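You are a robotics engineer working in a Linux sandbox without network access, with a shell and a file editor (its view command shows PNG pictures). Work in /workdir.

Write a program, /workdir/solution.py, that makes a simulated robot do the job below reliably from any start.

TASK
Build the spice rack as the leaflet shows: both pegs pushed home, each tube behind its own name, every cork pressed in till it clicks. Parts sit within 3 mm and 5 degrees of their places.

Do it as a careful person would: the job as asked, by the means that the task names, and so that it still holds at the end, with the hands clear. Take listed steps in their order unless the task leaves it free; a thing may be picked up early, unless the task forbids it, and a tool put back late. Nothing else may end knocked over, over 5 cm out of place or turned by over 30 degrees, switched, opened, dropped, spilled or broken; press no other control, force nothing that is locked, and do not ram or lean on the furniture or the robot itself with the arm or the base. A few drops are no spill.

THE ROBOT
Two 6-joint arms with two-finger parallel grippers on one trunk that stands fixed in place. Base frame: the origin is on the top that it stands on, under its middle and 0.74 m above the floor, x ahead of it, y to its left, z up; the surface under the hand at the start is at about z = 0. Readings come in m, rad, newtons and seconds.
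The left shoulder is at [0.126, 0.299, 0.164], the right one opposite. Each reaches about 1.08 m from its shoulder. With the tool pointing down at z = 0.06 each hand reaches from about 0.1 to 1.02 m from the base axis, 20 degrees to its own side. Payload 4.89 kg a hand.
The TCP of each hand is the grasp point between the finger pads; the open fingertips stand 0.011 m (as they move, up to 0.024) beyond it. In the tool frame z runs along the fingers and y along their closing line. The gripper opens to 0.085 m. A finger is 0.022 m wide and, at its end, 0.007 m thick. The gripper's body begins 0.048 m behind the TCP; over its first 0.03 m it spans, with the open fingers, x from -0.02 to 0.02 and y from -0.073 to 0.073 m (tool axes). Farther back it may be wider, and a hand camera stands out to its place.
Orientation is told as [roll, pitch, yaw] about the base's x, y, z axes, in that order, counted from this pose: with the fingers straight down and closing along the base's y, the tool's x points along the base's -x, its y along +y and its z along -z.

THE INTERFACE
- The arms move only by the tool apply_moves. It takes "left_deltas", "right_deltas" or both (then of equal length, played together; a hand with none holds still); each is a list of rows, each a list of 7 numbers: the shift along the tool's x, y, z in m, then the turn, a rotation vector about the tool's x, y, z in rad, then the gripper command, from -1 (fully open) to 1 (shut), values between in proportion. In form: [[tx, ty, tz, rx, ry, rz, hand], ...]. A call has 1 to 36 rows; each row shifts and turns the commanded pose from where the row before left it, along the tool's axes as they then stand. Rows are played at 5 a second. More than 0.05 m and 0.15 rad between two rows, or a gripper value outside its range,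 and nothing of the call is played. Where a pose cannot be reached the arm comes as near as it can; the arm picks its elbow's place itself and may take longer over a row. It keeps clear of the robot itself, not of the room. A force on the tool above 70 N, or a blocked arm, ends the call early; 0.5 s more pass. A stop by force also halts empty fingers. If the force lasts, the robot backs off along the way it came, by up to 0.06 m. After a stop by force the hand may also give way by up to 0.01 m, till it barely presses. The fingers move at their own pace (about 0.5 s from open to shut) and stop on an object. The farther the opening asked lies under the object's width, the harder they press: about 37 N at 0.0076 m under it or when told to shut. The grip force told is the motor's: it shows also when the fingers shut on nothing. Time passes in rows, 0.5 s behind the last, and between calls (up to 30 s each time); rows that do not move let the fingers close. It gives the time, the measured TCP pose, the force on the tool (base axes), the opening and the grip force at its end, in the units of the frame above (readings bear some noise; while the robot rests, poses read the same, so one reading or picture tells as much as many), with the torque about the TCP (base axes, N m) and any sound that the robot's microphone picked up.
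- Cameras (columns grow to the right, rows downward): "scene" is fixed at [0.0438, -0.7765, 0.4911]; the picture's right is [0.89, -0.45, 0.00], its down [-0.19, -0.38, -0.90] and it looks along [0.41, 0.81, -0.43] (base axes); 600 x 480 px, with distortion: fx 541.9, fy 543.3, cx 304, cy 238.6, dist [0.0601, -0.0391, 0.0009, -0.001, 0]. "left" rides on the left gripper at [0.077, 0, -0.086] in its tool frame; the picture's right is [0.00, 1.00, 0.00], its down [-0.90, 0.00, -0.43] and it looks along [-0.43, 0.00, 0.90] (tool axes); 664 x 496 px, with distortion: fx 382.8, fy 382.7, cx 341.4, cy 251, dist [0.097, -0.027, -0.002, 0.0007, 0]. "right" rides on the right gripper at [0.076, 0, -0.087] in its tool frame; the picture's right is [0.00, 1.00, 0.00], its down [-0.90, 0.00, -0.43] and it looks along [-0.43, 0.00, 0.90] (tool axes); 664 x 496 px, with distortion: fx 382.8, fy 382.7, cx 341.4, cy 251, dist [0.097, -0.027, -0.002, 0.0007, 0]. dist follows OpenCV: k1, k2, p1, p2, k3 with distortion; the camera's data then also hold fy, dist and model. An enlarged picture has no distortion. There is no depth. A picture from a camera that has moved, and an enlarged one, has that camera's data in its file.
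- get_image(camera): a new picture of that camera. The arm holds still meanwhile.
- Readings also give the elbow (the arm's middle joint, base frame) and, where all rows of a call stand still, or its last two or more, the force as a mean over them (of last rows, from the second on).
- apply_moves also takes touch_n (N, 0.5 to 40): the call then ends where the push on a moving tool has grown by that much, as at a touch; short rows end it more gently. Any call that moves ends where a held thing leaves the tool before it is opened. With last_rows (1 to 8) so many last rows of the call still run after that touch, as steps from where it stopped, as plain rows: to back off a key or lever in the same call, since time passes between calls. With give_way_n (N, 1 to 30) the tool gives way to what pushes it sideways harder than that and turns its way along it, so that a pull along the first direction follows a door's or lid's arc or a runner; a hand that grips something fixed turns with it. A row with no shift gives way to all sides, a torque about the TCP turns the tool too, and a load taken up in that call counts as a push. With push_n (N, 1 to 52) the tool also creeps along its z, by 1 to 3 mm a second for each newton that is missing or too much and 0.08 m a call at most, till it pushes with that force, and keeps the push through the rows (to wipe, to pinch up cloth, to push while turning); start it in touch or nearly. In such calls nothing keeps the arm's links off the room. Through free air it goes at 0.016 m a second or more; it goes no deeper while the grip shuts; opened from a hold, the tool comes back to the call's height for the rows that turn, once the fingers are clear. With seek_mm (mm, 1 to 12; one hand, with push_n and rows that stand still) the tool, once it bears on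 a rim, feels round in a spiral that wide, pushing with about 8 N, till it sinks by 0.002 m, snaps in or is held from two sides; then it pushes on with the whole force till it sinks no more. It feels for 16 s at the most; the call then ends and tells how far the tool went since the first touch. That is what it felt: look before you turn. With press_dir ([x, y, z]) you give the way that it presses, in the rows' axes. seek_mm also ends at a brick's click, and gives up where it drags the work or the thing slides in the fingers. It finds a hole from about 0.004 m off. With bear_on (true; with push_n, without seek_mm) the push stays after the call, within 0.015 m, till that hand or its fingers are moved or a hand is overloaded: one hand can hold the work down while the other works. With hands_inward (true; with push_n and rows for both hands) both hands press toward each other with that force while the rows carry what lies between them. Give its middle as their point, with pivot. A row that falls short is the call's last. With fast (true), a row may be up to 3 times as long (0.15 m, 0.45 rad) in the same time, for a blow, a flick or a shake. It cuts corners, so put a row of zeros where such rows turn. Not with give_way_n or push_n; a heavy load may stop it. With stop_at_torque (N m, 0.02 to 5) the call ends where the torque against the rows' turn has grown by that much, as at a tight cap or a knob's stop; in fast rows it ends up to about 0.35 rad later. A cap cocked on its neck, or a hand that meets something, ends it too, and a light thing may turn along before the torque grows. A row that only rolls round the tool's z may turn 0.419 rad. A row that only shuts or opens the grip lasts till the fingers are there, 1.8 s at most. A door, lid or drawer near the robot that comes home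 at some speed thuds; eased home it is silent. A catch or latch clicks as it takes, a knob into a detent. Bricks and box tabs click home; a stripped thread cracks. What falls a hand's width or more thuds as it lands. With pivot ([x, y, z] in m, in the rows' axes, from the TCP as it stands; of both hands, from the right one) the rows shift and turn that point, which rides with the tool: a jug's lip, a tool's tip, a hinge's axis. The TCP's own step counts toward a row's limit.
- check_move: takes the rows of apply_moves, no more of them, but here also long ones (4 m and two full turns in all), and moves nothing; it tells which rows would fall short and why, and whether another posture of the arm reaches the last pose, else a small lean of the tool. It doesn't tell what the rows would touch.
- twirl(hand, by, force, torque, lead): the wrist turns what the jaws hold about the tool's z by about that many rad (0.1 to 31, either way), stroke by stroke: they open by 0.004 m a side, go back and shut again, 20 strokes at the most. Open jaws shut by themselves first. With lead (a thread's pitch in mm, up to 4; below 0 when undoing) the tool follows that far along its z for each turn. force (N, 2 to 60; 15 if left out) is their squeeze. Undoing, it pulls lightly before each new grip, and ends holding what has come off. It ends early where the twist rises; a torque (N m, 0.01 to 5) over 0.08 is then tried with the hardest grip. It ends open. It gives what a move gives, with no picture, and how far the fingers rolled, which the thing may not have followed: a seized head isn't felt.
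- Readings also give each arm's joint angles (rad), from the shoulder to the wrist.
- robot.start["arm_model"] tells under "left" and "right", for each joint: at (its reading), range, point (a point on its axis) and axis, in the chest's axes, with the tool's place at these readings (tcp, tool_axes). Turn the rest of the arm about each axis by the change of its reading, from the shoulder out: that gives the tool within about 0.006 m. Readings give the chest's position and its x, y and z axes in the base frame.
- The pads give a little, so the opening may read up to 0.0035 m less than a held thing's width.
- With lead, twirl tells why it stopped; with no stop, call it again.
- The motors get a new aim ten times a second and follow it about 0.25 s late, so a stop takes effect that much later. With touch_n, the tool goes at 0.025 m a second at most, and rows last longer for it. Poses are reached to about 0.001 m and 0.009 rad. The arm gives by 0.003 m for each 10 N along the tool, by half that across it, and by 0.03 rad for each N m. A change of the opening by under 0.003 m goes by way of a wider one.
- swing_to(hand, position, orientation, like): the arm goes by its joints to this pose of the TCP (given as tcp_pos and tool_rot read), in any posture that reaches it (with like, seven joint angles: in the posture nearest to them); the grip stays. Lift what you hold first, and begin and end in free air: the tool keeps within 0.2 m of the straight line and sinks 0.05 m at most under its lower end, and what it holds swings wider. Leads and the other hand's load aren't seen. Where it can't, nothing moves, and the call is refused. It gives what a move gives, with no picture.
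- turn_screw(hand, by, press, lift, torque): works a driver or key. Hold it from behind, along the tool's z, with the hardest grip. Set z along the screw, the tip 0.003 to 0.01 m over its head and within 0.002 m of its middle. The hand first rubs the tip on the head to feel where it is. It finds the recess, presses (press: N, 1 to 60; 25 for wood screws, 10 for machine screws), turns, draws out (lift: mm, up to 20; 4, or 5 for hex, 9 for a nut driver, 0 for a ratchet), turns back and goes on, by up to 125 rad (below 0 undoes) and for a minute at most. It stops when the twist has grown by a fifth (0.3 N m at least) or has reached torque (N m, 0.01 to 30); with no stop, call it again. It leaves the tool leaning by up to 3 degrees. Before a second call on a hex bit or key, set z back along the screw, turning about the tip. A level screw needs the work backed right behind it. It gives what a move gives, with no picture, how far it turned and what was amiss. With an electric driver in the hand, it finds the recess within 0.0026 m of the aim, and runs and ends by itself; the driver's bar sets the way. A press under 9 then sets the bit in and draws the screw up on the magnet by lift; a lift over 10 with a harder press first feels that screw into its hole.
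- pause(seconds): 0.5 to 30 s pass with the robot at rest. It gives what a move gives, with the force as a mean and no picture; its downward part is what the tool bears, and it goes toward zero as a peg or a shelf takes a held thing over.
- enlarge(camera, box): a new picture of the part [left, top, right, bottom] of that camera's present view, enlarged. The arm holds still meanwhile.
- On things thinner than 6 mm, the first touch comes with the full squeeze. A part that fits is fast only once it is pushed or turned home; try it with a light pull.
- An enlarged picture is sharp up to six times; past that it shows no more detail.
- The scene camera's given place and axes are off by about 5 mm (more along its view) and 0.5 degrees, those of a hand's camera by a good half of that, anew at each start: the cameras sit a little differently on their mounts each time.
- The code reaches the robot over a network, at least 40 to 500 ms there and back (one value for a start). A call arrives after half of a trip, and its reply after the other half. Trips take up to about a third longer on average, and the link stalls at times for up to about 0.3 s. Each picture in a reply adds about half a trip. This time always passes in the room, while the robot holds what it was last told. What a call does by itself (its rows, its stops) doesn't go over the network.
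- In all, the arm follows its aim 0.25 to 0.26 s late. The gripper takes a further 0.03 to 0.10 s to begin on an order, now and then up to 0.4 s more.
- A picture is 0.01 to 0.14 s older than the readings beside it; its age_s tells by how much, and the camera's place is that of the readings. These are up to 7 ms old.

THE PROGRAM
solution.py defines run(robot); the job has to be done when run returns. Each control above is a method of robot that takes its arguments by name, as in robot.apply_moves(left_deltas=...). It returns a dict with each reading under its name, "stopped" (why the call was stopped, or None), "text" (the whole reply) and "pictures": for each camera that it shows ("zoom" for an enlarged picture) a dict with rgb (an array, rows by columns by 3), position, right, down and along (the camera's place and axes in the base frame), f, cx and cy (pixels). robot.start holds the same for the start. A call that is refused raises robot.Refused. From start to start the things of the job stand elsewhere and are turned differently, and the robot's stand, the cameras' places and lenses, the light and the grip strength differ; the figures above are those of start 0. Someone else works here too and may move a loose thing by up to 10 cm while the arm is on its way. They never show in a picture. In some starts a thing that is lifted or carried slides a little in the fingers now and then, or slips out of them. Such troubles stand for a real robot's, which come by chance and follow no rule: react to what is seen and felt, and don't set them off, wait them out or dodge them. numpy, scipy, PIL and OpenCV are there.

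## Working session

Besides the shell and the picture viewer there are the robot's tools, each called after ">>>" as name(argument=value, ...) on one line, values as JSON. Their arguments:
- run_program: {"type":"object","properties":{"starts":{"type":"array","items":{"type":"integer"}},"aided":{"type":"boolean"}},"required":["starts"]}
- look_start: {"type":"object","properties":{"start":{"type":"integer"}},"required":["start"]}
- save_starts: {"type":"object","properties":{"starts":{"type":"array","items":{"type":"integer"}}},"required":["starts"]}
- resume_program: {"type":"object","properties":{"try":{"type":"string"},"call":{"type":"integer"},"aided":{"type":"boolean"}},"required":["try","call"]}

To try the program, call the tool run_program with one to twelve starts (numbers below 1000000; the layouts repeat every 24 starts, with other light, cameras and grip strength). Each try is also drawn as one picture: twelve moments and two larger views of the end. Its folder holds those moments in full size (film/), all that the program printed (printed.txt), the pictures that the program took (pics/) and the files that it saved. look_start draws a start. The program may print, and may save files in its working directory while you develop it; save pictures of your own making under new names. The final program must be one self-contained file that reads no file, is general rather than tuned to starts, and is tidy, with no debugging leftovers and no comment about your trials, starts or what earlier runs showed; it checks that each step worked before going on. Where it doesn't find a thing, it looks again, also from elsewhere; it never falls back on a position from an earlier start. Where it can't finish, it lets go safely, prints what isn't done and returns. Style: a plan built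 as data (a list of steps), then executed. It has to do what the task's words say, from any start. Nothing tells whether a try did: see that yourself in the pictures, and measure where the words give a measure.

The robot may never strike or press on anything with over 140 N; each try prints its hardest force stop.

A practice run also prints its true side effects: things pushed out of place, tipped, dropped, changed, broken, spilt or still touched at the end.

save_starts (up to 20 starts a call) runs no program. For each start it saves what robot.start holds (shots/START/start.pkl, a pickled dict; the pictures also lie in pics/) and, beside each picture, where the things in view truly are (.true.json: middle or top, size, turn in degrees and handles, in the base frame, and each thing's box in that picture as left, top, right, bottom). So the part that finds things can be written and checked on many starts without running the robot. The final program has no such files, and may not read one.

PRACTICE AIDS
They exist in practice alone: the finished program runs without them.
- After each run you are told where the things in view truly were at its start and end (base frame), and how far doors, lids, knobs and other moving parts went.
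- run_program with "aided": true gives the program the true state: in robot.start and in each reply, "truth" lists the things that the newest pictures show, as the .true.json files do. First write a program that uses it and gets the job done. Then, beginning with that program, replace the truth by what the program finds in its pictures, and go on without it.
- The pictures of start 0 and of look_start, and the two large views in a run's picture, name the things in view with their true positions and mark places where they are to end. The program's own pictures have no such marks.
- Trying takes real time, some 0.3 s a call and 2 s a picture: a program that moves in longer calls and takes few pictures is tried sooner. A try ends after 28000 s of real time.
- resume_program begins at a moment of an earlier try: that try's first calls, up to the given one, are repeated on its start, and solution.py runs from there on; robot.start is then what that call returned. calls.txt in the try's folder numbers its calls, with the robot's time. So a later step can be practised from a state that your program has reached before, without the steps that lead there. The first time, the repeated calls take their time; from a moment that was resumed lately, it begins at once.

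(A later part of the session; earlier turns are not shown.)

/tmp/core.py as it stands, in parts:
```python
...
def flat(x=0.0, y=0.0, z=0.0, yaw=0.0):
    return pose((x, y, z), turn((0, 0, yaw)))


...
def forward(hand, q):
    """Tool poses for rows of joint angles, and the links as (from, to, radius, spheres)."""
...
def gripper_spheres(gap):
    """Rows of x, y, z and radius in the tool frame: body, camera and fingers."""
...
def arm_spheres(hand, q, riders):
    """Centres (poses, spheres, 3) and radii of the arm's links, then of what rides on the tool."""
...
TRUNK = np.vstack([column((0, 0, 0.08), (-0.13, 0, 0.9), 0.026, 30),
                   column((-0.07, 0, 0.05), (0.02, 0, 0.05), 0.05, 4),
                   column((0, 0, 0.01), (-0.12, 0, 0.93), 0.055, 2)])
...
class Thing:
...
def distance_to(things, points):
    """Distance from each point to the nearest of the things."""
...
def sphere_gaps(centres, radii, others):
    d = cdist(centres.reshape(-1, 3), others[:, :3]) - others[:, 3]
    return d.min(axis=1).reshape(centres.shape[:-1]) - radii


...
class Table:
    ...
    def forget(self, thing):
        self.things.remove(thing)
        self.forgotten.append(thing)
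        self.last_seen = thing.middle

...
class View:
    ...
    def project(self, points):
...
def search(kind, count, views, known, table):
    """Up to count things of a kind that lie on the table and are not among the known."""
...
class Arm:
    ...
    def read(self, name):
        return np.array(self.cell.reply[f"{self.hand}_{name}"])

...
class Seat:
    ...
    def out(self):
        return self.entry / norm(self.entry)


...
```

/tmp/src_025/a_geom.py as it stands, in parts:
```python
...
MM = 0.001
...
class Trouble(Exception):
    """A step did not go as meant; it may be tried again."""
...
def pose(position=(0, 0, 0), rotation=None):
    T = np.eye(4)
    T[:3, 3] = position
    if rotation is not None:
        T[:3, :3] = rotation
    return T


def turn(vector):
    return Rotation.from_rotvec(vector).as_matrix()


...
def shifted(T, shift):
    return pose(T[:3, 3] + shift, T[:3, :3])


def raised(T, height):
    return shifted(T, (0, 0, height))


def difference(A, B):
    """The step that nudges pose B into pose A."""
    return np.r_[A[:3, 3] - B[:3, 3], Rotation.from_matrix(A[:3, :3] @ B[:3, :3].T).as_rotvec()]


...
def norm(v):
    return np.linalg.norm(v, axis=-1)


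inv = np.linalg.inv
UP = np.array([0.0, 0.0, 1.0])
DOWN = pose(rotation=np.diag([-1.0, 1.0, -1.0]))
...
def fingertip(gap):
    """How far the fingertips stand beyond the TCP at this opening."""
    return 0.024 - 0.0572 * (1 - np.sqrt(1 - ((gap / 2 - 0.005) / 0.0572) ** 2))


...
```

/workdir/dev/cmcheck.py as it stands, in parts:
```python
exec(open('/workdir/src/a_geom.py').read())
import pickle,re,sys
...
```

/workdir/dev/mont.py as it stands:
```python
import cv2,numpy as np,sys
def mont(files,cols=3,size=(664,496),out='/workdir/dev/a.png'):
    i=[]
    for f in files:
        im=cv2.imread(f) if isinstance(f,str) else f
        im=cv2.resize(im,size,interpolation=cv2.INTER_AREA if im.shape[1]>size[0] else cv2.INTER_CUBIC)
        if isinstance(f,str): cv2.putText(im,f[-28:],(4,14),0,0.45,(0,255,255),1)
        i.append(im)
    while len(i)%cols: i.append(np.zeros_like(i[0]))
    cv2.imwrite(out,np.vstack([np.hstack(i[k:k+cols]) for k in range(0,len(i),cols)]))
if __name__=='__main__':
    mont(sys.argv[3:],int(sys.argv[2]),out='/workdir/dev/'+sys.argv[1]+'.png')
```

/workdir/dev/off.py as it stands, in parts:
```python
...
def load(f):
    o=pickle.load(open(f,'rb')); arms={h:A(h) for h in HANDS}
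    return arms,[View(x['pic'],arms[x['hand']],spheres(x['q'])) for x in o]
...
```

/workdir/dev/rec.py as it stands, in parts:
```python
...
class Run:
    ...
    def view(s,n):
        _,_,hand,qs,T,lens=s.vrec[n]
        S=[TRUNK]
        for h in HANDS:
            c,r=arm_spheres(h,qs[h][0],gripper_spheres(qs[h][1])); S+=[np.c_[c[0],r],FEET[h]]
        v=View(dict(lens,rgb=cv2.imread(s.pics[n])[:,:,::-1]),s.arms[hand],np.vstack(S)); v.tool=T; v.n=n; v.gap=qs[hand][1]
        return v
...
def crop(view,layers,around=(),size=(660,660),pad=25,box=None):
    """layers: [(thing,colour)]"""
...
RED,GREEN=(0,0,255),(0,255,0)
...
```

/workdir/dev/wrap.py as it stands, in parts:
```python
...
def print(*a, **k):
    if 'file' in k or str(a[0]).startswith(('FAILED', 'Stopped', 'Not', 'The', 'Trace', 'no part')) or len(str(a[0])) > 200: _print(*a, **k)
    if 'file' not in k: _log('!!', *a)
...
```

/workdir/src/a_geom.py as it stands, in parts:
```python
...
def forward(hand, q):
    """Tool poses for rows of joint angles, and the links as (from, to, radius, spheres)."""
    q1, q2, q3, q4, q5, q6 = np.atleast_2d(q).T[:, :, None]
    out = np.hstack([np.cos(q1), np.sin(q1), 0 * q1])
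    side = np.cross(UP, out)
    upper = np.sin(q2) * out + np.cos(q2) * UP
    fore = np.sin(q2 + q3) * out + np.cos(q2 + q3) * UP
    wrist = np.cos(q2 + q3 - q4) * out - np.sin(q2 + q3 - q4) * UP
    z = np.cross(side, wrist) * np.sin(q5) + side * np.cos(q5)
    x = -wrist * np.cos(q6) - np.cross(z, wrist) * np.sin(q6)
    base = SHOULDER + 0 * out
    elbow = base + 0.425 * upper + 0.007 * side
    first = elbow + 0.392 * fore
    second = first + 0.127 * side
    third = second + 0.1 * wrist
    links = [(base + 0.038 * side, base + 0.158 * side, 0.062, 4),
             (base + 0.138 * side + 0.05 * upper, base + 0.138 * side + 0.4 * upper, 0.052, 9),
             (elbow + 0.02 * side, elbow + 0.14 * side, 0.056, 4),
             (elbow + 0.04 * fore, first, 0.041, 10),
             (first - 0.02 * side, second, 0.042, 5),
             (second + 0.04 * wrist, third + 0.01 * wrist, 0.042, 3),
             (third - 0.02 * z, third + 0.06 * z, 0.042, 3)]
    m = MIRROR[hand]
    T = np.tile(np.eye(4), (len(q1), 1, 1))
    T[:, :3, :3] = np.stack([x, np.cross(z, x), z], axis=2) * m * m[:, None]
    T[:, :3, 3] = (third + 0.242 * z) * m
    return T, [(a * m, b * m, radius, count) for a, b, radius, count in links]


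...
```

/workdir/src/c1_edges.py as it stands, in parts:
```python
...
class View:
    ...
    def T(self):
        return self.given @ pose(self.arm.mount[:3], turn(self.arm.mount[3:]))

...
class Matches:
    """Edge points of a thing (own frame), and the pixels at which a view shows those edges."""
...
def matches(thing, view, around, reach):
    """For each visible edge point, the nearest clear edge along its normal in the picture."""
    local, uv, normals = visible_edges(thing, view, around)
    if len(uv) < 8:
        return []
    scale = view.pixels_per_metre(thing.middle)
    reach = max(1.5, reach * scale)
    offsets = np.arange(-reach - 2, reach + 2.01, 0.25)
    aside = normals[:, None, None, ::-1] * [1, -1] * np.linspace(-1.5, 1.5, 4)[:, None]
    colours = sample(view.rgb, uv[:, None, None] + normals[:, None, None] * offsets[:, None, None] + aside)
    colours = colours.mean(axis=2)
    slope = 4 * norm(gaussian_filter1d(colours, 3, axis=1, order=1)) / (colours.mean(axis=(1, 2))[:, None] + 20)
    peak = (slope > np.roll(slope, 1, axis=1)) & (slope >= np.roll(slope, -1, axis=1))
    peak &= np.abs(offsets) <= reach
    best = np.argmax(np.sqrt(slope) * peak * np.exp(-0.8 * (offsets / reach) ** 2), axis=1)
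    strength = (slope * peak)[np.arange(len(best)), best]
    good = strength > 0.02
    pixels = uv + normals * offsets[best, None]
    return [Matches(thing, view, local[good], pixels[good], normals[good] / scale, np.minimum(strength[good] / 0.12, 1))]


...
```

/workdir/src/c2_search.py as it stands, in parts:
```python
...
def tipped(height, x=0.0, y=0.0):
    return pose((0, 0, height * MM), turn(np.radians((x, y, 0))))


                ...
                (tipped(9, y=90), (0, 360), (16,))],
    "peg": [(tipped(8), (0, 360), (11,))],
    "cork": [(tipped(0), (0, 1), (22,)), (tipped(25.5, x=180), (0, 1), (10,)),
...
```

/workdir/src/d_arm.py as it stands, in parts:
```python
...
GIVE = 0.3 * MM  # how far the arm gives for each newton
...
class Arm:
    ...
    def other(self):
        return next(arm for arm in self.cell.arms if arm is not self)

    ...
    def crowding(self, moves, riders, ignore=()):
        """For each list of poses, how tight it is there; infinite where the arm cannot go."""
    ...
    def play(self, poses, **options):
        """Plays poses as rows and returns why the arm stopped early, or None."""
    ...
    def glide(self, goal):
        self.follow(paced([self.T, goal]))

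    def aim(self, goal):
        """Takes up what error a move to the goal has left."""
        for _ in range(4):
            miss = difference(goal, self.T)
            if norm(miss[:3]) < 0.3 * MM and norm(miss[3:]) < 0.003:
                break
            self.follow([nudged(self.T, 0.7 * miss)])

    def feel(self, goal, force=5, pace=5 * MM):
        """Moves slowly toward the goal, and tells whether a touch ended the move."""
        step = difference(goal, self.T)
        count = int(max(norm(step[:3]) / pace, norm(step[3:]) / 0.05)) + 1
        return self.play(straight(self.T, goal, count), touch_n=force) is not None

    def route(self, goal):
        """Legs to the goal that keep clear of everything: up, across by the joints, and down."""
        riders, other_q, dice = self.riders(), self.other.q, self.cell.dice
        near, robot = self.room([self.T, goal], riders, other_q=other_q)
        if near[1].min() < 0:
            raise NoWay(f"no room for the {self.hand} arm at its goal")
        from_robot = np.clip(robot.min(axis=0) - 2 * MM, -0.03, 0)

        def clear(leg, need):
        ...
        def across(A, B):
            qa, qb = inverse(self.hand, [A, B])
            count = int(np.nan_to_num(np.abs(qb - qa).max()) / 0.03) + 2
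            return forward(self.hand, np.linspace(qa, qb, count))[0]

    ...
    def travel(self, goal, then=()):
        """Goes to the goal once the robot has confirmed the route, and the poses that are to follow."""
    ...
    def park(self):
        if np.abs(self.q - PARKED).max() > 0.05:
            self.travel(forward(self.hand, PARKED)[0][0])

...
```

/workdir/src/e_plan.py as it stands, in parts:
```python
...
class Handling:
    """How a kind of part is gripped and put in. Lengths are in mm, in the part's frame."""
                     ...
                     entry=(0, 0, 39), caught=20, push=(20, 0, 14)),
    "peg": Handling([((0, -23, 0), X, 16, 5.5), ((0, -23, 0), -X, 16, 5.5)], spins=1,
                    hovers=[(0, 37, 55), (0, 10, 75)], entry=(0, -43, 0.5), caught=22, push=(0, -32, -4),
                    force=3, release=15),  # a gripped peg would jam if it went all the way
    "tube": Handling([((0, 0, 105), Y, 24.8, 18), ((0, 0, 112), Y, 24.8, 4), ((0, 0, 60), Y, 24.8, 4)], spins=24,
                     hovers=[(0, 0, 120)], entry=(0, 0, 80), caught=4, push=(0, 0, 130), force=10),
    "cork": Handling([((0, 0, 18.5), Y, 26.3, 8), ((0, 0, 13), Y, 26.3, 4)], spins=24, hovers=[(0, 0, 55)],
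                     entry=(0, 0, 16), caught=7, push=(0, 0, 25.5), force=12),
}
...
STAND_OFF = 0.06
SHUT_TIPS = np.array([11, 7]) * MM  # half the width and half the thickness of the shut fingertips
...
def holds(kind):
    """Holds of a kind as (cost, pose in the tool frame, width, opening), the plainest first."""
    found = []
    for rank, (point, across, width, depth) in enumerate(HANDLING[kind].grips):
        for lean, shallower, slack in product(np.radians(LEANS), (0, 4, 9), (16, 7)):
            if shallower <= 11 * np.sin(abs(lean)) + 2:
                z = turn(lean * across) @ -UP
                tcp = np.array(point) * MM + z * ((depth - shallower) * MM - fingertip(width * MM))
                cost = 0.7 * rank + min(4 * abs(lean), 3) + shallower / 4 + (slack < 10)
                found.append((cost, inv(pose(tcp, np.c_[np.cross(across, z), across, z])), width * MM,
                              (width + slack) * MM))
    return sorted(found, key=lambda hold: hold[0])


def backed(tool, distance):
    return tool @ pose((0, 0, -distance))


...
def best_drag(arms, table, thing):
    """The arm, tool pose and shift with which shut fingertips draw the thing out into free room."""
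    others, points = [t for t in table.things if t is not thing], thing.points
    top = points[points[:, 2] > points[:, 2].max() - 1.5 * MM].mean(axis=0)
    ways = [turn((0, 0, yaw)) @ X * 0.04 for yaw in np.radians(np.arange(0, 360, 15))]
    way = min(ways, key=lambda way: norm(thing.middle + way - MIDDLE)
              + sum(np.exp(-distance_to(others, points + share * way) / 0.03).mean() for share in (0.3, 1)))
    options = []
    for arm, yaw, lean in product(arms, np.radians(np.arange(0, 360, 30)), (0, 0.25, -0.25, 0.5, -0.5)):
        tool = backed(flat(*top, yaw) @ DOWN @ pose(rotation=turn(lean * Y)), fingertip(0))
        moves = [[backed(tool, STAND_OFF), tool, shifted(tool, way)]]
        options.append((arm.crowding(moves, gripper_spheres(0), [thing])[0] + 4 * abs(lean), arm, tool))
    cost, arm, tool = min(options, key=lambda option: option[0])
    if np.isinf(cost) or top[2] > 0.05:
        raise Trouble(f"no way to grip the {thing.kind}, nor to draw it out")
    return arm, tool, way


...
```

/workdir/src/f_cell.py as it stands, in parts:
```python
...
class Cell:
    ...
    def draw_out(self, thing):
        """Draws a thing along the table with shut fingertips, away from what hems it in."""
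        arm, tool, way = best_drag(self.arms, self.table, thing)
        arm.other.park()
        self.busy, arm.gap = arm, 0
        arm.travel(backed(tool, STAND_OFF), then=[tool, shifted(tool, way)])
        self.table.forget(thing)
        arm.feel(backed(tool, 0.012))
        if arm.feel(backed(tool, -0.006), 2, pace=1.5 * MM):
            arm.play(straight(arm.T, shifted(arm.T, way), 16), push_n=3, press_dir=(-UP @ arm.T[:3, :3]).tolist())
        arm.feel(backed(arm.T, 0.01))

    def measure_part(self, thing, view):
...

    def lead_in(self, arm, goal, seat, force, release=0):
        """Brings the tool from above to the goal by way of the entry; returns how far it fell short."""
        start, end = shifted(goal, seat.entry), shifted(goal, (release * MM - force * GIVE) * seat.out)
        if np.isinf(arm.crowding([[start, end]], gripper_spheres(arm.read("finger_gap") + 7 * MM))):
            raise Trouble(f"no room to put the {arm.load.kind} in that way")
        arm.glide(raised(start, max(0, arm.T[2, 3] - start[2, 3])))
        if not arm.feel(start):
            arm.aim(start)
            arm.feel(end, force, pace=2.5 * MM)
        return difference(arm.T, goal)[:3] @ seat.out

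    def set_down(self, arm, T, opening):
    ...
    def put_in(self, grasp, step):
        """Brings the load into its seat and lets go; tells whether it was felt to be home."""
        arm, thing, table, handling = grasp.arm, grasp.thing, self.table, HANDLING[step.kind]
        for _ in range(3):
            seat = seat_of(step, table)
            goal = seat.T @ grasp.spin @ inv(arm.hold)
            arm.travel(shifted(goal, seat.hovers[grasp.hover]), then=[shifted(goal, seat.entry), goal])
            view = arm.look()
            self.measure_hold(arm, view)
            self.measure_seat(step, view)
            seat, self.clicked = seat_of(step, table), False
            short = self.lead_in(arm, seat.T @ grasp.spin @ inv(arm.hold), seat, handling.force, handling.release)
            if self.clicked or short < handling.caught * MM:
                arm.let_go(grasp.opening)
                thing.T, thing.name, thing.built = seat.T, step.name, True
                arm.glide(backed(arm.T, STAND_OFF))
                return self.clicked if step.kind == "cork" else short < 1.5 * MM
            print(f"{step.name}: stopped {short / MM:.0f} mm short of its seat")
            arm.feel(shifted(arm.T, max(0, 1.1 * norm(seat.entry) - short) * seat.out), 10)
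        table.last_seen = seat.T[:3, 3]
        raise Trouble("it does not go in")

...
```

>>> resume_program(try="027_start157", call=153)

```text
start 157: the program ran to its end; ended at 361 s after 74 calls; force stops 0; side effects: rack peg1 is still touched; picture: runs/028_start157/film.png
truly, at the start (base frame, m): slate plinth middle [0.159, 0.132, 0.012], turned -176.0 degrees; oak upright middle [0.355, -0.179, 0.051], turned -97.0 degrees; walnut peg middle [0.473, -0.02, 0.008], turned -132.0 degrees; oak upright middle [0.218, -0.101, 0.051], turned 73.0 degrees; walnut peg middle [0.488, -0.141, 0.008], turned 87.0 degrees; oak rail middle [0.399, 0.05, 0.007], turned -90.0 degrees; red pepper tube middle [0.347, 0.373, 0.073], turned -111.0 degrees; oregano tube middle [0.411, 0.377, 0.073], turned -111.0 degrees; turmeric tube middle [0.366, 0.423, 0.073], turned -111.0 degrees; cajun tube middle [0.43, 0.428, 0.073], turned -111.0 degrees; garlic tube middle [0.385, 0.474, 0.073], turned -111.0 degrees; cayenne tube middle [0.328, 0.322, 0.073], turned -111.0 degrees; curry tube middle [0.392, 0.327, 0.073], turned -111.0 degrees; cork stopper middle [0.319, -0.031, 0.013], turned -120.0 degrees; cork stopper middle [0.279, -0.2, 0.013], turned -75.0 degrees; cork stopper middle [0.219, 0.025, 0.013], turned -62.0 degrees
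truly, at the end (base frame, m): slate plinth middle [0.159, 0.132, 0.012], turned -176.0 degrees; oak upright middle [0.002, 0.111, 0.061], turned -177.0 degrees; walnut peg middle [0.473, -0.02, 0.008], turned -132.0 degrees; oak upright middle [0.318, 0.13, 0.061], turned 3.0 degrees; walnut peg middle [0.316, 0.171, 0.096], turned -175.0 degrees; oak rail middle [0.16, 0.12, 0.084], turned 3.0 degrees; red pepper tube middle [0.347, 0.373, 0.073], turned -111.0 degrees; oregano tube middle [0.411, 0.377, 0.073], turned -111.0 degrees; turmeric tube middle [0.366, 0.423, 0.073], turned -111.0 degrees; cajun tube middle [0.43, 0.428, 0.073], turned -111.0 degrees; garlic tube middle [0.385, 0.474, 0.073], turned -111.0 degrees; cayenne tube middle [0.328, 0.322, 0.073], turned -111.0 degrees; curry tube middle [0.392, 0.327, 0.073], turned -111.0 degrees; cork stopper middle [0.319, -0.031, 0.013], turned -120.0 degrees; cork stopper middle [0.279, -0.2, 0.013], turned -75.0 degrees; cork stopper middle [0.219, 0.025, 0.013], turned -62.0 degrees
-- 0 0
 feel [ 6.5  0.2 -0.8 -2.   2.   0. ] F [-0.5 -0.7 -0.7] STOP []
 feel [ 9.8  0.5 -1.   0.  -0.   0. ] F [-0.3  0.4 -1.4] STOP []
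 feel [10.3  0.3 -1.  -0.   2.   0. ] F [-0.2  0.3 -0.1] STOP []
 feel [16.3  0.2 -0.9  0.  -0.   0. ] F [ 0.1 -0.1  0.1] STOP []
 give [ 8.5 -0.4 -1.1 -2.   0.   0. ] F [ 0.7  0.6 -0.6] STOP []
 give [28.7 -0.4 -0.9 -2.  -0.   1. ] F [-0.9  0.6  0.3]  []
-- 0 -1
 feel [28.7 -0.  -1.8 -2.   0.   0. ] F [0.6 0.  0. ]  []
 give [28.8  0.7 -1.2 -2.   0.   0. ] F [ 0.  -1.4 -0.2]  []
-- 0 -2
 feel [30.1  0.9 -1.5 -2.   0.   0. ] F [-0.5  0.2 -0. ]  []
 give [28.9  0.7 -2.1 -2.  -1.  -0. ] F [-1.5  0.3  0.2]  []
-- 1.5 -1
 feel [29.6  1.6 -1.3 -2.   1.   0. ] F [ 0.2 -0.2 -0.7]  []
 give [29.   1.8 -1.  -0.   1.   0. ] F [ 0.  -0.4  0.3]  []
-- -1.5 -1
 feel [ 9.4 -0.9 -1.  -0.   1.   0. ] F [ 0.7 -0.7  0.4] STOP []
 feel [16.1 -1.8 -1.7 -0.   2.   0. ] F [-1.6  0.2 -1.5] STOP []
 feel [16.  -2.  -1.6 -0.   2.   0. ] F [-0.7  0.4 -1.8] STOP []
 feel [16.  -2.  -1.6  0.   2.  -2. ] F [-1.9  0.  -2.1] STOP []
 give [17.7 -1.3 -2.6 -0.   2.   0. ] F [-1.4 -0.2 -1. ] STOP []
 give [19.8 -1.5 -3.7 -1.   1.   0. ] F [-0.8  0.  -0.4] STOP []
 give [21.6 -1.8 -4.8 -1.   2.   0. ] F [-0.2  1.3 -0.9] STOP []
-- 0 1
 feel [ 5.9 -0.   0.3 -1.   2.   0. ] F [-0.5 -0.4 -0.3] STOP []
 feel [ 6.2 -0.2  0.2 -0.   2.   0. ] F [ 0.1 -0.1 -1.9] STOP []
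 feel [ 6.8 -0.4 -0.1 -1.   2.   0. ] F [-0.3  0.5 -1.7] STOP []
 feel [ 6.8 -0.4 -0.1 -1.   1.   0. ] F [ 0.5  0.5 -1. ] STOP []
 give [ 6.8 -0.3 -0.7 -2.   4.   0. ] F [-1.1 -0.7 -1.8] STOP []
 give [15.9 -0.7 -0.6 -2.   4.   0. ] F [0.3 0.4 0. ] STOP []
 give [18.6 -1.2 -2.  -2.   2.   0. ] F [0.3 0.2 0.4] STOP []
```

```bash
cd /workdir; grep -n "pick-drag\|drawn out\|draw_out" runs/027_start157/log.txt runs/027_start162/log.txt runs/02[56]*/log.txt | cut -c1-150 | head -50; grep -n -B6 -A3 "leant" runs/027_start164/log.txt | cut -c1-330
```

```text
runs/027_start157/log.txt:182:   call 221 t=372 left draw_out F=[ 1.7 -0.1  0.9] gap=0.0
runs/027_start157/log.txt:183:   call 222 t=375 left draw_out F=[ 0.6 -0.5 -0.6] gap=0.0 stopped in row 8 (left hand): the force on the tool changed b
runs/027_start157/log.txt:184:   call 224 t=380 left draw_out F=[-0.1  0.4 -0.1] gap=0.0
runs/027_start157/log.txt:185:pick-drag peg [355.2  92.7   8. ]
runs/027_start157/log.txt:186:!! peg 1: the peg could not be gripped where it lay, and was drawn out
runs/027_start157/log.txt:219:   call 254 t=437 left draw_out F=[0.3 0.2 0.3] gap=0.0
runs/027_start157/log.txt:220:   call 255 t=439 left draw_out F=[-0.3  0.7 -0.3] gap=0.0 stopped in row 9 (left hand): the force on the tool changed b
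runs/027_start157/log.txt:221:   call 257 t=444 left draw_out F=[0.1 0.4 0.6] gap=0.0
runs/027_start157/log.txt:222:pick-drag peg [359.4  90.6   8. ]
runs/027_start157/log.txt:223:!! peg 1: the peg could not be gripped where it lay, and was drawn out
runs/027_start157/log.txt:263:   call 287 t=502 left draw_out F=[ 0.  -0.4 -0.1] gap=0.0
runs/027_start157/log.txt:264:   call 288 t=504 left draw_out F=[-0.6  0.3  1.6] gap=0.0 stopped in row 8 (left hand): the force on the tool changed b
runs/027_start157/log.txt:265:   call 290 t=509 left draw_out F=[-0.3  0.1  0.5] gap=0.0
runs/027_start157/log.txt:266:pick-drag peg [362.1  89.7   8. ]
runs/027_start157/log.txt:267:!! peg 1: the peg could not be gripped where it lay, and was drawn out
runs/027_start162/log.txt:449:   call 545 t=1042 left draw_out F=[ 0.3  0.9 -0.5] gap=0.0
runs/027_start162/log.txt:450:   call 546 t=1046 left draw_out F=[-0.4  0.4  1.1] gap=0.0 stopped in row 11 (left hand): the force on the tool changed
runs/027_start162/log.txt:451:   call 548 t=1051 left draw_out F=[-0.1  0.4  0.1] gap=0.0
runs/027_start162/log.txt:452:pick-drag cork [ 183.3 -418.1   12.6]
runs/027_start162/log.txt:453:!! cork 5: the cork could not be gripped where it lay, and was drawn out
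runs/027_start162/log.txt:461:   call 565 t=1091 left draw_out F=[ 0.6  0.6 -0.3] gap=0.0
runs/027_start162/log.txt:462:   call 566 t=1094 left draw_out F=[0.5 0.4 0.1] gap=0.0 stopped in row 8 (left hand): the force on the tool changed by 
runs/027_start162/log.txt:463:   call 568 t=1099 left draw_out F=[0.5 1.2 1. ] gap=0.0
runs/027_start162/log.txt:464:pick-drag cork [ 182.2 -425.8   12.9]
runs/027_start162/log.txt:465:!! cork 5: the cork could not be gripped where it lay, and was drawn out
runs/027_start162/log.txt:473:   call 585 t=1140 left draw_out F=[ 0.4 -0.4  0. ] gap=0.0
runs/027_start162/log.txt:474:   call 586 t=1143 left draw_out F=[-0.4 -0.4  0.2] gap=0.0 stopped in row 11 (left hand): the force on the tool changed
runs/027_start162/log.txt:475:   call 588 t=1148 left draw_out F=[-0.2  0.1 -0.1] gap=0.0
runs/027_start162/log.txt:476:pick-drag cork [ 183.1 -419.3   12.6]
runs/027_start162/log.txt:477:!! cork 5: the cork could not be gripped where it lay, and was drawn out
runs/027_start162/log.txt:485:   call 605 t=1190 left draw_out F=[0.2 0.  0.4] gap=0.0
runs/027_start162/log.txt:486:   call 606 t=1193 left draw_out F=[0.4 0.2 1.3] gap=0.0 stopped in row 10 (left hand): the force on the tool changed by
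runs/027_start162/log.txt:487:   call 608 t=1198 left draw_out F=[ 0.6 -0.6  0. ] gap=0.0
runs/027_start162/log.txt:488:pick-drag cork [ 183.1 -419.1   12.6]
runs/027_start162/log.txt:489:!! cork 5: the cork could not be gripped where it lay, and was drawn out
runs/025_start125/log.txt:115:   call 173 t=314 right draw_out F=[0.1 0.7 0.1] gap=0.0001
runs/025_start125/log.txt:116:   call 174 t=317 right draw_out F=[0.5 0.2 0.2] gap=0.0001 stopped in row 11 (right hand): the force on the tool change
runs/025_start125/log.txt:117:   call 176 t=322 right draw_out F=[0.7 0.1 1.2] gap=0.0001
runs/025_start125/log.txt:118:pick-drag peg [355.1 270.2   8. ]
runs/025_start125/log.txt:119:!! peg 2: the peg could not be gripped where it lay, and was drawn out
runs/025_start125/log.txt:627:   call 706 t=1271 right draw_out F=[0.1 0.7 0.8] gap=0.0
runs/025_start125/log.txt:628:   call 707 t=1273 right draw_out F=[0.7 0.4 0.8] gap=0.0 stopped in row 9 (right hand): the force on the tool changed b
runs/025_start125/log.txt:629:   call 709 t=1278 right draw_out F=[ 0.1  0.9 -0.2] gap=0.0
runs/025_start125/log.txt:630:pick-drag cork [239.2 -19.6  12.6]
runs/025_start125/log.txt:631:!! cork 7: the cork could not be gripped where it lay, and was drawn out
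runs/025_start130/log.txt:492:   call 534 t=892 left draw_out F=[ 0.2  0.4 -0.8] gap=0.0
runs/025_start130/log.txt:493:   call 535 t=894 left draw_out F=[-0.2  0.   0. ] gap=0.0 stopped in row 11 (left hand): the force on the tool changed 
runs/025_start130/log.txt:494:   call 537 t=900 left draw_out F=[ 0.8 -0.4 -0.8] gap=0.0
runs/025_start130/log.txt:495:pick-drag cork [493.1 271.7  12.6]
runs/025_start130/log.txt:496:!! cork 7: the cork could not be gripped where it lay, and was drawn out
270-   short -0.0
271-   fit follow_rack rail v[62] s=0.85 d=[ 0.   0.3  0.   0.2  0.  -1.3]
272-   fit stands_out tube v[62] s=0.79 d=[ 1.2 -0.4 -2.  -1.8 -0.8 -0.2]
273-   fit stands_out tube v[62] s=0.79 d=[ 0.3 -0.4  4.7 -0.8 -3.1 -0.1]
274-   out 2.2
275-== tube 5 call 321 t=650
276:   call 324 t=661 left travel F=[ 0.1 -0.6  0.3] gap=0.0409 the left upper arm leant on something, up to 28 N [0.3347, 0.4064, 0.1782] [-0.6, -0.681, 0.0, 2.45, 1.778, 1.436, 1.663]
277-pick tube tube 5 at [340.8 399.6  74.6] left cost 1.0 lean 8 call 324
278-   fit measure_part tube v[63] s=0.80 d=[-1.  -1.9 -0.1  0.   0.   0. ]
279:   call 326 t=663 left glide F=[ 0.5 -0.3  1.2] gap=0.0409 the left upper arm leant on something, up to 17 N [0.3364, 0.4086, 0.1726] [-0.614, -0.679, 0.0, 2.466, 1.801, 1.428, 1.649]
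280:   call 327 t=666 left pick F=[-0.2  0.1  0.1] gap=0.0409 the left upper arm leant on something, up to 4 N [0.3408, 0.4022, 0.1179] [-0.572, -0.586, 0.0, 2.583, 2.016, 1.435, 1.696]
281:   call 328 t=668 left pick F=[ 0.7  0.1 -0.5] gap=0.0247 the left upper arm leant on something, up to 4 N [0.3408, 0.4022, 0.1181] [-0.572, -0.586, 0.0, 2.583, 2.016, 1.435, 1.696]
282:   call 329 t=670 left pick F=[-0.6 -0.6 -0.6] gap=0.0247 the left upper arm leant on something, up to 5 N [0.3403, 0.4021, 0.1479] [-0.572, -0.634, 0.0, 2.519, 1.904, 1.435, 1.696]
283-!! INJECT tube 5 row 9/19 at [334. 345. 212.]
284:   call 331 t=675 left travel F=[-1.4 -0.3 -0.5] gap=0.0001 the left upper arm leant on something, up to 4 N [0.3315, 0.333, 0.2145] [-0.276, -0.621, 0.0, 2.327, 1.691, 1.473, 1.237]
285-!! tube 5: the tube slipped out of the fingers
286-   fit take_stock holder v[64, 65, 66] s=0.88 d=[ 0.6 -0.3  0.2  0.1 -0.  -0.5]
287-   fit take_stock tube v[64, 65, 66] s=0.80 d=[ 0.9 -0.1  0.2  0.   0.   0. ]
```

```bash
cd /workdir; python3 - <<'E'
import sys; sys.path.insert(0,'/workdir/dev')
from rec import *
r=Run('027_start157')
ims=[]
for n in (39,42):
    v=r.view(n); uv=v.project(np.array([0.355,0.0927,0.008]))
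    box=[uv[0]-110,uv[1]-110,uv[0]+110,uv[1]+110]
    ims.append(crop(v,[(Thing('cork',flat(0,0,-1)),RED)],box=box))
mont(ims,2,(660,660))
E
```

```text
(no output)
```

View /workdir/dev/a.png

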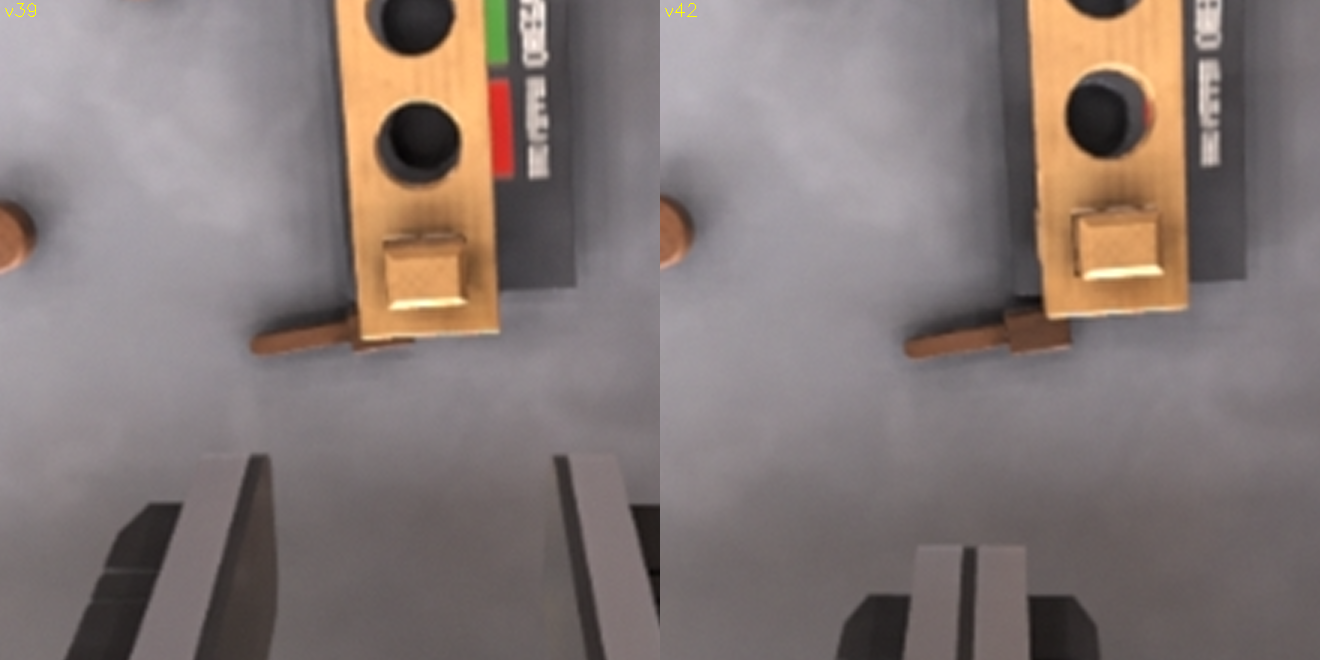

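```bash
cd /workdir; grep -l "leant" runs/0*/log.txt | head -20; grep -h "leant" runs/0[12]*/log.txt | grep -v "call 3[23]. t=6" | cut -c1-260 | head; python3 - <<'E'
import sys; sys.path.insert(0,'/workdir/dev')
from rec import *
r=Run('027_start164')
st=[s for s in r.states if s[1]=='tube 5'][0]
things=[Thing(k,T,n,b) for k,T,n,b in st[3]]
for t in things:
    if t.built: print(t.name,t.middle*1e3)
for tcp,J in (([0.3347,0.4064,0.1782],[-0.6,-0.681,0.0,2.45,1.778,1.436,1.663]),([0.3408,0.4022,0.1179],[-0.572,-0.586,0.0,2.583,2.016,1.435,1.696])):
    q=r.vrec[63][3]['left'][0].copy(); print('q view',q)
    q=np.array([J[0],J[1],J[3],J[4],J[5],J[6]])
    c,rad=arm_spheres('left',q[None],gripper_spheres(0.04)); print(forward('left',q)[0][0][:3,3])
    for i in range(17):
        d=[(distance_to([t],c[0,i][None])[0]-rad[i],t.name or t.kind) for t in things]; d=min(d)
        print(i,c[0,i]*1e3,rad[i],round(d[0]*1e3,1),d[1],'trunk',round(sphere_gaps(c[0,i][None],rad[i],TRUNK)[0]*1e3))
    break
E
ls runs/027_start164/film
```

```text
runs/025_start124/log.txt
runs/025_start127/log.txt
runs/027_start164/log.txt
   call 977 t=1650 left travel F=[ 0.6 -0.5  0.3] gap=0.0281 the left forearm leant on something, up to 65 N hardest press of base, trunk or arm so far: 62 N stopped in row 19 (left hand): the arm was blocked (forearm on something outside); the commanded pose 
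   call 982 t=1660 left travel F=[ 0.1 -0.1 -0.3] gap=0.0281 the left forearm leant on something, up to 15 N hardest press of base, trunk or arm so far: 62 N
   call 993 t=1689 left travel F=[0.3 0.7 0.2] gap=0.0275 the left wrist leant on something, up to 41 N hardest press of base, trunk or arm so far: 62 N stopped in row 17 (left hand): the arm was blocked (hand on something outside); the commanded pose is now t
   call 998 t=1700 left travel F=[ 0.5 -0.3  0.5] gap=0.0275 the left wrist leant on something, up to 83 N hardest press of base, trunk or arm so far: 62 N stopped in row 10 (left hand): the arm was blocked; the commanded pose is now the measured one
   call 668 t=1122 left travel F=[ 0.7 -0.1 -1.1] gap=0.0262 the left forearm leant on something, up to 70 N hardest press of base, trunk or arm so far: 59 N stopped in row 19 (left hand): the arm was blocked (forearm on something outside); the commanded pose 
plinth [190.69  94.75  12.  ]
tube 4 [180.2   95.18  80.65]
tube 3 [178.16  55.28  80.65]
tube 2 [176.41  15.81  80.65]
tube 1 [174.8  -24.19  80.65]
upright 1 [172.14 -62.24  60.49]
peg 2 [198.68 252.67  94.69]
peg 1 [185.24 -63.08  94.79]
upright 2 [185.28 253.46  60.49]
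rail [179.51  95.4   83.  ]
q view [-0.6  -0.68  2.45  1.78  1.44  1.66]
[0.33 0.41 0.18]
0 [ 81.46 388.64 164.  ] 0.062 96.6 rail trunk 298
1 [104.04 355.62 164.  ] 0.062 62.6 rail trunk 271
2 [126.63 322.61 164.  ] 0.062 32.9 upright 2 trunk 246
3 [149.21 289.6  164.  ] 0.062 4.3 upright 2 trunk 225
4 [111.94 288.33 202.85] 0.052 63.4 upright 2 trunk 237
5 [ 89.21 272.78 236.84] 0.052 101.3 upright 2 trunk 217
6 [ 66.47 257.22 270.83] 0.052 141.5 upright 2 trunk 196
7 [ 43.74 241.67 304.82] 0.052 182.3 upright 2 trunk 176
8 [ 21.01 226.12 338.81] 0.052 223.0 tube 4 trunk 156
9 [ -1.72 210.57 372.8 ] 0.052 254.2 tube 4 trunk 137
10 [-24.46 195.02 406.79] 0.052 288.1 tube 4 trunk 119
11 [-47.19 179.46 440.79] 0.052 323.9 tube 4 trunk 102
12 [-69.92 163.91 474.78] 0.052 361.2 tube 4 trunk 86
13 [-145.59  246.64  494.2 ] 0.056 437.2 tube 4 trunk 177
14 [-123.    213.62  494.2 ] 0.056 414.1 tube 4 trunk 139
15 [-100.42  180.61  494.2 ] 0.056 393.3 tube 4 trunk 102
16 [-77.83 147.6  494.2 ] 0.056 375.2 tube 4 trunk 66
00_0s.png
01_40s.png
02_85s.png
03_149s.png
04_213s.png
05_302s.png
06_423s.png
07_588s.png
08_813s.png
09_954s.png
10_1115s.png
11_1246s.png
```

```bash
cd /workdir; python3 - <<'E'
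import glob,re
for f in sorted(glob.glob('runs/0*/log.txt')):
    L=open(f).read().split('\n'); inj=False; out=[]; cur=''; npick=0
    for i,l in enumerate(L):
        if l.startswith('=='): cur=l.split(' call')[0][3:]
        if l.startswith('pick '): npick+=1
        if 'INJECT' in l: inj=True
        if 'left the tool' in l or ('slipped out' in l and 'left the tool' not in L[i-1]):
            m=re.search(r'(left|right) (\w+) F.*row (\d+)',l)
            if not inj: out.append(f"OUT {cur} pick{npick} {m[2] if m else ''} {m[3] if m else ''}")
            inj=False
        if l.strip().startswith('HOLD') and '[' in l:
            d=[float(x) for x in re.findall(r'-?\d+\.\d*',l.split('[')[1])]
            if len(d)==6 and (abs(d[2])>2.5 or max(map(abs,d[3:]))>40): out.append(f'slide {cur} {d[2]:.0f}/{max(map(abs,d[3:])):.0f}')
    if f>'runs/018': print(f[5:-8],npick,'; '.join(out))
E
```

```text
018_start0 19 slide cork 1 1/160; slide cork 2 2/173; slide cork 3 3/142; slide cork 4 2/157; slide cork 5 1/184; slide cork 6 4/100; slide cork 7 3/63
018_start1 25 slide tube 2 6/12; slide tube 5 6/13; slide tube 7 5/16; slide cork 2 4/70; slide cork 3 4/72; slide cork 4 3/67; slide cork 5 4/54; slide cork 6 0/180
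018_start2 19 slide peg 1 3/32; slide tube 1 9/7; slide tube 5 -3/15; slide cork 1 4/55; slide cork 2 2/165; slide cork 3 3/130; slide cork 4 3/146; slide cork 5 2/145; slide cork 6 2/127; slide cork 7 4/127
024_start121 22 OUT cork 1 pick14 travel 7; slide cork 6 -3/10
024_start126 19 
024_start134 26 OUT cork 3 pick16 travel 16
024_start136 19 
024_start139 5 
024_start141 20 slide tube 3 5/10
025_start123 28 slide cork 4 6/95; slide cork 4 3/90; slide cork 4 3/93; slide cork 4 1/111; slide cork 4 3/86; slide cork 4 3/91; slide cork 4 2/93
025_start124 29 slide peg 1 3/2; slide cork 7 -8/3
025_start125 33 
025_start127 29 slide cork 6 -5/2; slide cork 6 -4/0; slide cork 6 7/7; slide cork 6 3/4
025_start128 28 OUT cork 5 pick20 travel 7; slide cork 5 3/2; slide cork 5 6/112
025_start129 22 slide upright 1 5/3
025_start130 22 
025_start131 25 
025_start132 38 
025_start133 41 slide tube 7 9/11; OUT cork 3 pick20 aim 2; slide cork 4 4/117; slide cork 4 3/12; slide cork 4 -1/115; slide cork 4 1/120; slide cork 4 2/107; slide cork 4 -1/110; slide cork 4 1/106; slide cork 7 -4/0
027_start146 27 
027_start157 8 OUT peg 1 pick5 travel 15; OUT peg 1 pick6 travel 14
027_start159 27 slide tube 1 5/15
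027_start161 8 OUT upright 1 pick1 travel 24
027_start162 20 slide upright 1 3/3
027_start164 22 
027_start166 32 OUT upright 1 pick1 travel 10; slide upright 2 5/17; slide tube 5 9/14; slide tube 7 26/5; slide cork 6 -4/2; slide cork 6 4/6; slide cork 7 4/4
027_start167 35 slide upright 1 20/30; OUT upright 2 pick4 travel 15; OUT upright 2 pick5 travel 10; slide cork 7 -3/10
```

```bash
cd /workdir; cp -r src /tmp/src_027; python3 - <<'E'
import re
def sub(f,a,b):
    s=open(f).read(); assert s.count(a)==1,(f,a,s.count(a)); open(f,'w').write(s.replace(a,b))
sub('src/a_geom.py','(base + 0.038 * side, base + 0.158 * side, 0.062, 4)','(base + 0.04 * side, base + 0.165 * side, 0.069, 4)')
sub('src/c1_edges.py','''    pixels = uv + normals * offsets[best, None]
    return [Matches(thing, view, local[good], pixels[good], normals[good] / scale, np.minimum(strength[good] / 0.12, 1))]''',
'''    pixels, weights = uv + normals * offsets[best, None], np.minimum(strength / 0.12, 1)
    return [Matches(thing, view, local[good], pixels[good], normals[good] / scale, weights[good])]''')
sub('src/c2_search.py','''    "peg": [(tipped(8), (0, 360), (11,))],''','''    "peg": [(tipped(8), (0, 360), (11,)), (tipped(32, x=90), (0, 90), (18, 45))],''')
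sub('src/e_plan.py','''    "peg": Handling([((0, -23, 0), X, 16, 5.5), ((0, -23, 0), -X, 16, 5.5)], spins=1,
                    hovers=[(0, 37, 55), (0, 10, 75)], entry=(0, -43, 0.5), caught=22, push=(0, -32, -4),
''','''    "peg": Handling([((0, -23, 0), X, 16, 5.5), ((0, -23, 0), -X, 16, 5.5), ((0, 10, 0), X, 8, 5.5)], spins=1,
                    hovers=[(0, 37, 55), (0, 10, 75)], entry=(0, -43, 1), caught=22, push=(0, -32, -4),
''')
sub('src/e_plan.py','''    "cork": Handling([((0, 0, 18.5), Y, 26.3, 8), ((0, 0, 13), Y, 26.3, 4)], spins=24, hovers=[(0, 0, 55)],
                     entry=(0, 0, 16), caught=7, push=(0, 0, 25.5), force=12),''',
'''    "cork": Handling([((0, 0, 18.5), Y, 26.3, 8), ((0, 0, 13), Y, 26.3, 4), ((0, 0, 12.7), UP, 25.5, 7)], spins=24,
                     hovers=[(0, 0, 55)], entry=(0, 0, 16), caught=7, push=(0, 0, 25.5), force=12),''')
sub('src/e_plan.py','''                z = turn(lean * across) @ -UP
''','''                z = turn(lean * across) @ (X if across[2] else -UP)
''')
sub('src/e_plan.py','''        tool = backed(flat(*top, yaw) @ DOWN @ pose(rotation=turn(lean * Y)), fingertip(0))
''','''        corner = np.array([-np.sign(lean) * SHUT_TIPS[0], 0, fingertip(0)])
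        tool = flat(*top, yaw) @ DOWN @ pose(rotation=turn(lean * Y)) @ pose(-corner)
''')
sub('src/f_cell.py','''        arm, tool, way = best_drag(self.arms, self.table, thing)
        arm.other.park()
        self.busy, arm.gap = arm, 0
        arm.travel(backed(tool, STAND_OFF), then=[tool, shifted(tool, way)])
        self.table.forget(thing)
''','''        self.table.forget(thing)
        arm, tool, way = best_drag(self.arms, self.table, thing)
        arm.other.park()
        self.busy, arm.gap = arm, 0
        arm.travel(backed(tool, STAND_OFF), then=[tool, shifted(tool, way)])
''')
sub('src/f_cell.py','''    def lead_in(self, arm, goal, seat, force, release=0):
        """Brings the tool from above to the goal by way of the entry; returns how far it fell short."""
        start, end = shifted(goal, seat.entry), shifted(goal, (release * MM - force * GIVE) * seat.out)
        if np.isinf(arm.crowding([[start, end]], gripper_spheres(arm.read("finger_gap") + 7 * MM))):
            raise Trouble(f"no room to put the {arm.load.kind} in that way")
        arm.glide(raised(start, max(0, arm.T[2, 3] - start[2, 3])))
        if not arm.feel(start):
            arm.aim(start)
            arm.feel(end, force, pace=2.5 * MM)
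        return difference(arm.T, goal)[:3] @ seat.out
''','''    def lead_in(self, arm, goal, seat, force, caught=np.inf, release=0):
        """Brings the tool from above to the goal by way of the entry; returns how far it fell short.

        Where the load meets a rim, it is drawn back a little and tried again on the side to which it was pushed.
        """
        start, end = shifted(goal, seat.entry), shifted(goal, (release * MM - force * GIVE) * seat.out)
        if np.isinf(arm.crowding([[start, end]], gripper_spheres(arm.read("finger_gap") + 7 * MM))):
            raise Trouble(f"no room to put the {arm.load.kind} in that way")
        arm.glide(raised(start, max(0, arm.T[2, 3] - start[2, 3])))
        for _ in range(0 if arm.feel(start) else 5):
            arm.aim(start)
            arm.feel(end, force, pace=2.5 * MM)
            short = difference(arm.T, goal)[:3] @ seat.out
            if self.clicked or short < caught * MM:
                break
            aside = difference(arm.T, end)[:3] + GIVE * arm.mean_force()
            aside -= aside @ seat.out * seat.out
            end = shifted(end, aside / norm(aside) * min(norm(aside) + 0.5 * MM, 1.5 * MM))
            start = shifted(end, (difference(arm.T, end)[:3] @ seat.out + 4 * MM) * seat.out)
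        return difference(arm.T, goal)[:3] @ seat.out
''')
sub('src/f_cell.py','''            short = self.lead_in(arm, seat.T @ grasp.spin @ inv(arm.hold), seat, handling.force, handling.release)
''','''            goal = seat.T @ grasp.spin @ inv(arm.hold)
            short = self.lead_in(arm, goal, seat, handling.force, handling.caught, handling.release)
''')
sub('src/d_arm.py','''    def route(self, goal):''','''    def mean_force(self):
        self.play([self.T] * 4)
        return self.read("ft_force")

    def route(self, goal):''')
E
cat dev/t_drop.py; cat dev/t_plan.py
```

```text
exec(open('/workdir/dev/t_plan.py').read().split('def sim')[0])
import sys
def test(s,kind,ri,n=4):
    F=pickle.load(open(f'/tmp/found{s}.pkl','rb')); c=C(); tb=c.table; tb.things=[Thing(*t) for t in F['things']]; tb.low,tb.high=F['low'],F['high']
    tb.things[0].name='plinth'; rng=np.random.default_rng(s)
    for st in PLAN:
        L=[t for t in tb.all(st.kind) if not t.built]
        if st.kind==kind and st.name[-1] in '24r': break
        L[0].T=seat_of(st,tb).T; L[0].built=True; L[0].name=st.name
        
    th=L[0]; seat=seat_of(st,tb)
    for k in range(n):
        while True:
            th.T=flat(*rng.uniform((.15,-.35),(.65,.5)),0,rng.uniform(0,6.28))@RESTS[kind][ri][0]
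            if distance_to([t for t in tb.things if t is not th],place(th.T,fixed_edges(kind)[:,:3])).min()>.02: break
        t0=time.time(); out=''; T0=th.T
        try:
            for hop in range(3):
                g=best_grasp(c.arms,[th],seat)
                if g: out+=f' {g.arm.hand[0]}{g.cost:.1f}/{np.degrees(np.arccos(np.clip(-g.hold[2,2],-1,1))):.0f} ok'; break
                g,rp=halfway(c.arms,tb,[th],seat); out+=f' stage {g.arm.hand[0]}{g.cost:.1f}/{np.degrees(np.arccos(np.clip(-g.hold[2,2],-1,1))):.0f} z{rp.T[2,2]:.0f}'; th.T=rp.T@g.spin
        except Trouble as e: out+=' NONE'
        print(s,kind,ri,T0[:2,3],'%.0fs'%(time.time()-t0),out,flush=True)
for a in sys.argv[1:]:
    s,k,r=a.split(':'); test(int(s),k,int(r))
exec(open('/workdir/dev/off.py').read())
for f in ('d_arm','e_plan'): exec(compile(open(f'/workdir/src/{f}.py').read(),f,'exec'))
N=['red pepper','oregano','turmeric','cajun','garlic','cayenne','curry']
class C:
    def __init__(s):
        s.table=Table(); s.arms=[Arm(s,h) for h in HANDS]; s.dice=np.random.default_rng(0); s.reply={}
        for a in s.arms: s.set(a,forward(a.hand,PARKED)[0][0]); s.reply[a.hand+'_finger_gap']=.085
    def set(s,a,T): s.reply[a.hand+'_tcp_pos']=T[:3,3]; s.reply[a.hand+'_tool_rot']=Rotation.from_matrix((T@inv(DOWN))[:3,:3]).as_euler('xyz')
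    def go(s,a,T):
        try: n=len(a.route(T))
        except Trouble: n=0
        s.set(a,T); return {0:'!',3:'',4:'v'}[n]
def sim(s):
    F=pickle.load(open(f'/tmp/found{s}.pkl','rb')); c=C(); tb=c.table; tb.things=[Thing(*t) for t in F['things']]; tb.low,tb.high=F['low'],F['high']
    tb.things[0].name='plinth'; out=[]; t0=time.time()
    for t in tb.all('tube'): t.name='tube %d'%(1+N.index(min(tr(s,'tube'),key=lambda u:norm(t.T[:2,3]-u['centre'][:2]))['name'][:-5]))
    def do(st,g,seat):
        a=g.arm; r=''
        if np.abs(a.other.q-PARKED).max()>.05: r+=c.go(a.other,forward(a.other.hand,PARKED)[0][0])
        take=g.thing.T@inv(g.hold); put=seat.T@g.spin@inv(g.hold); c.reply[a.hand+'_finger_gap']=g.opening
        r+=c.go(a,backed(take,.06)).replace('!','?'); a.load,a.hold=g.thing,g.hold; c.set(a,raised(take,.03)); r+=c.go(a,shifted(put,seat.hovers[g.hover])); a.load=None; c.set(a,backed(put,.06))
        g.thing.T=seat.T
        lean=round(np.degrees(np.arccos(min(1,-g.hold[2,2]))))
        out.append(f"{st.name[0]}{a.hand[0].upper()}{g.cost:.1f}{'/%d'%lean if lean else ''}{'n' if g.opening-g.width<.01 else ''}{'s' if st.kind=='tube' and g.spin[0,0]<.99 else ''}{r}")
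    for st in PLAN:
        seat=seat_of(st,tb); L=[t for t in tb.all(st.kind) if not t.built and t.name in ('',st.name)]
        g,rp=best_way(c.arms,tb,L,seat)
        if rp: out.append('(stage'); do(st,g,rp); out.append(f'{rp.T[:3,3]})'); g,rp=best_way(c.arms,tb,L,seat)
        if not g: out.append(f'{st.name}:NONE'); L[0].T=seat.T; L[0].built=True; L[0].name=st.name; continue
        do(st,g,seat); g.thing.built=True; g.thing.name=st.name
        try:
            a,T=best_push(c.arms,g.thing,seat,.021 if st.kind=='peg' else .01); l=np.degrees(np.arccos(min(1,-T[2,2])))
            if l>1: out[-1]+=f'P{a.hand[0]}{l:.0f}'
        except Trouble: out[-1]+='NOPUSH'
    print(s,'%.0fs'%(time.time()-t0),*out,flush=True)
for s in sys.argv[1:]: sim(int(s))
```

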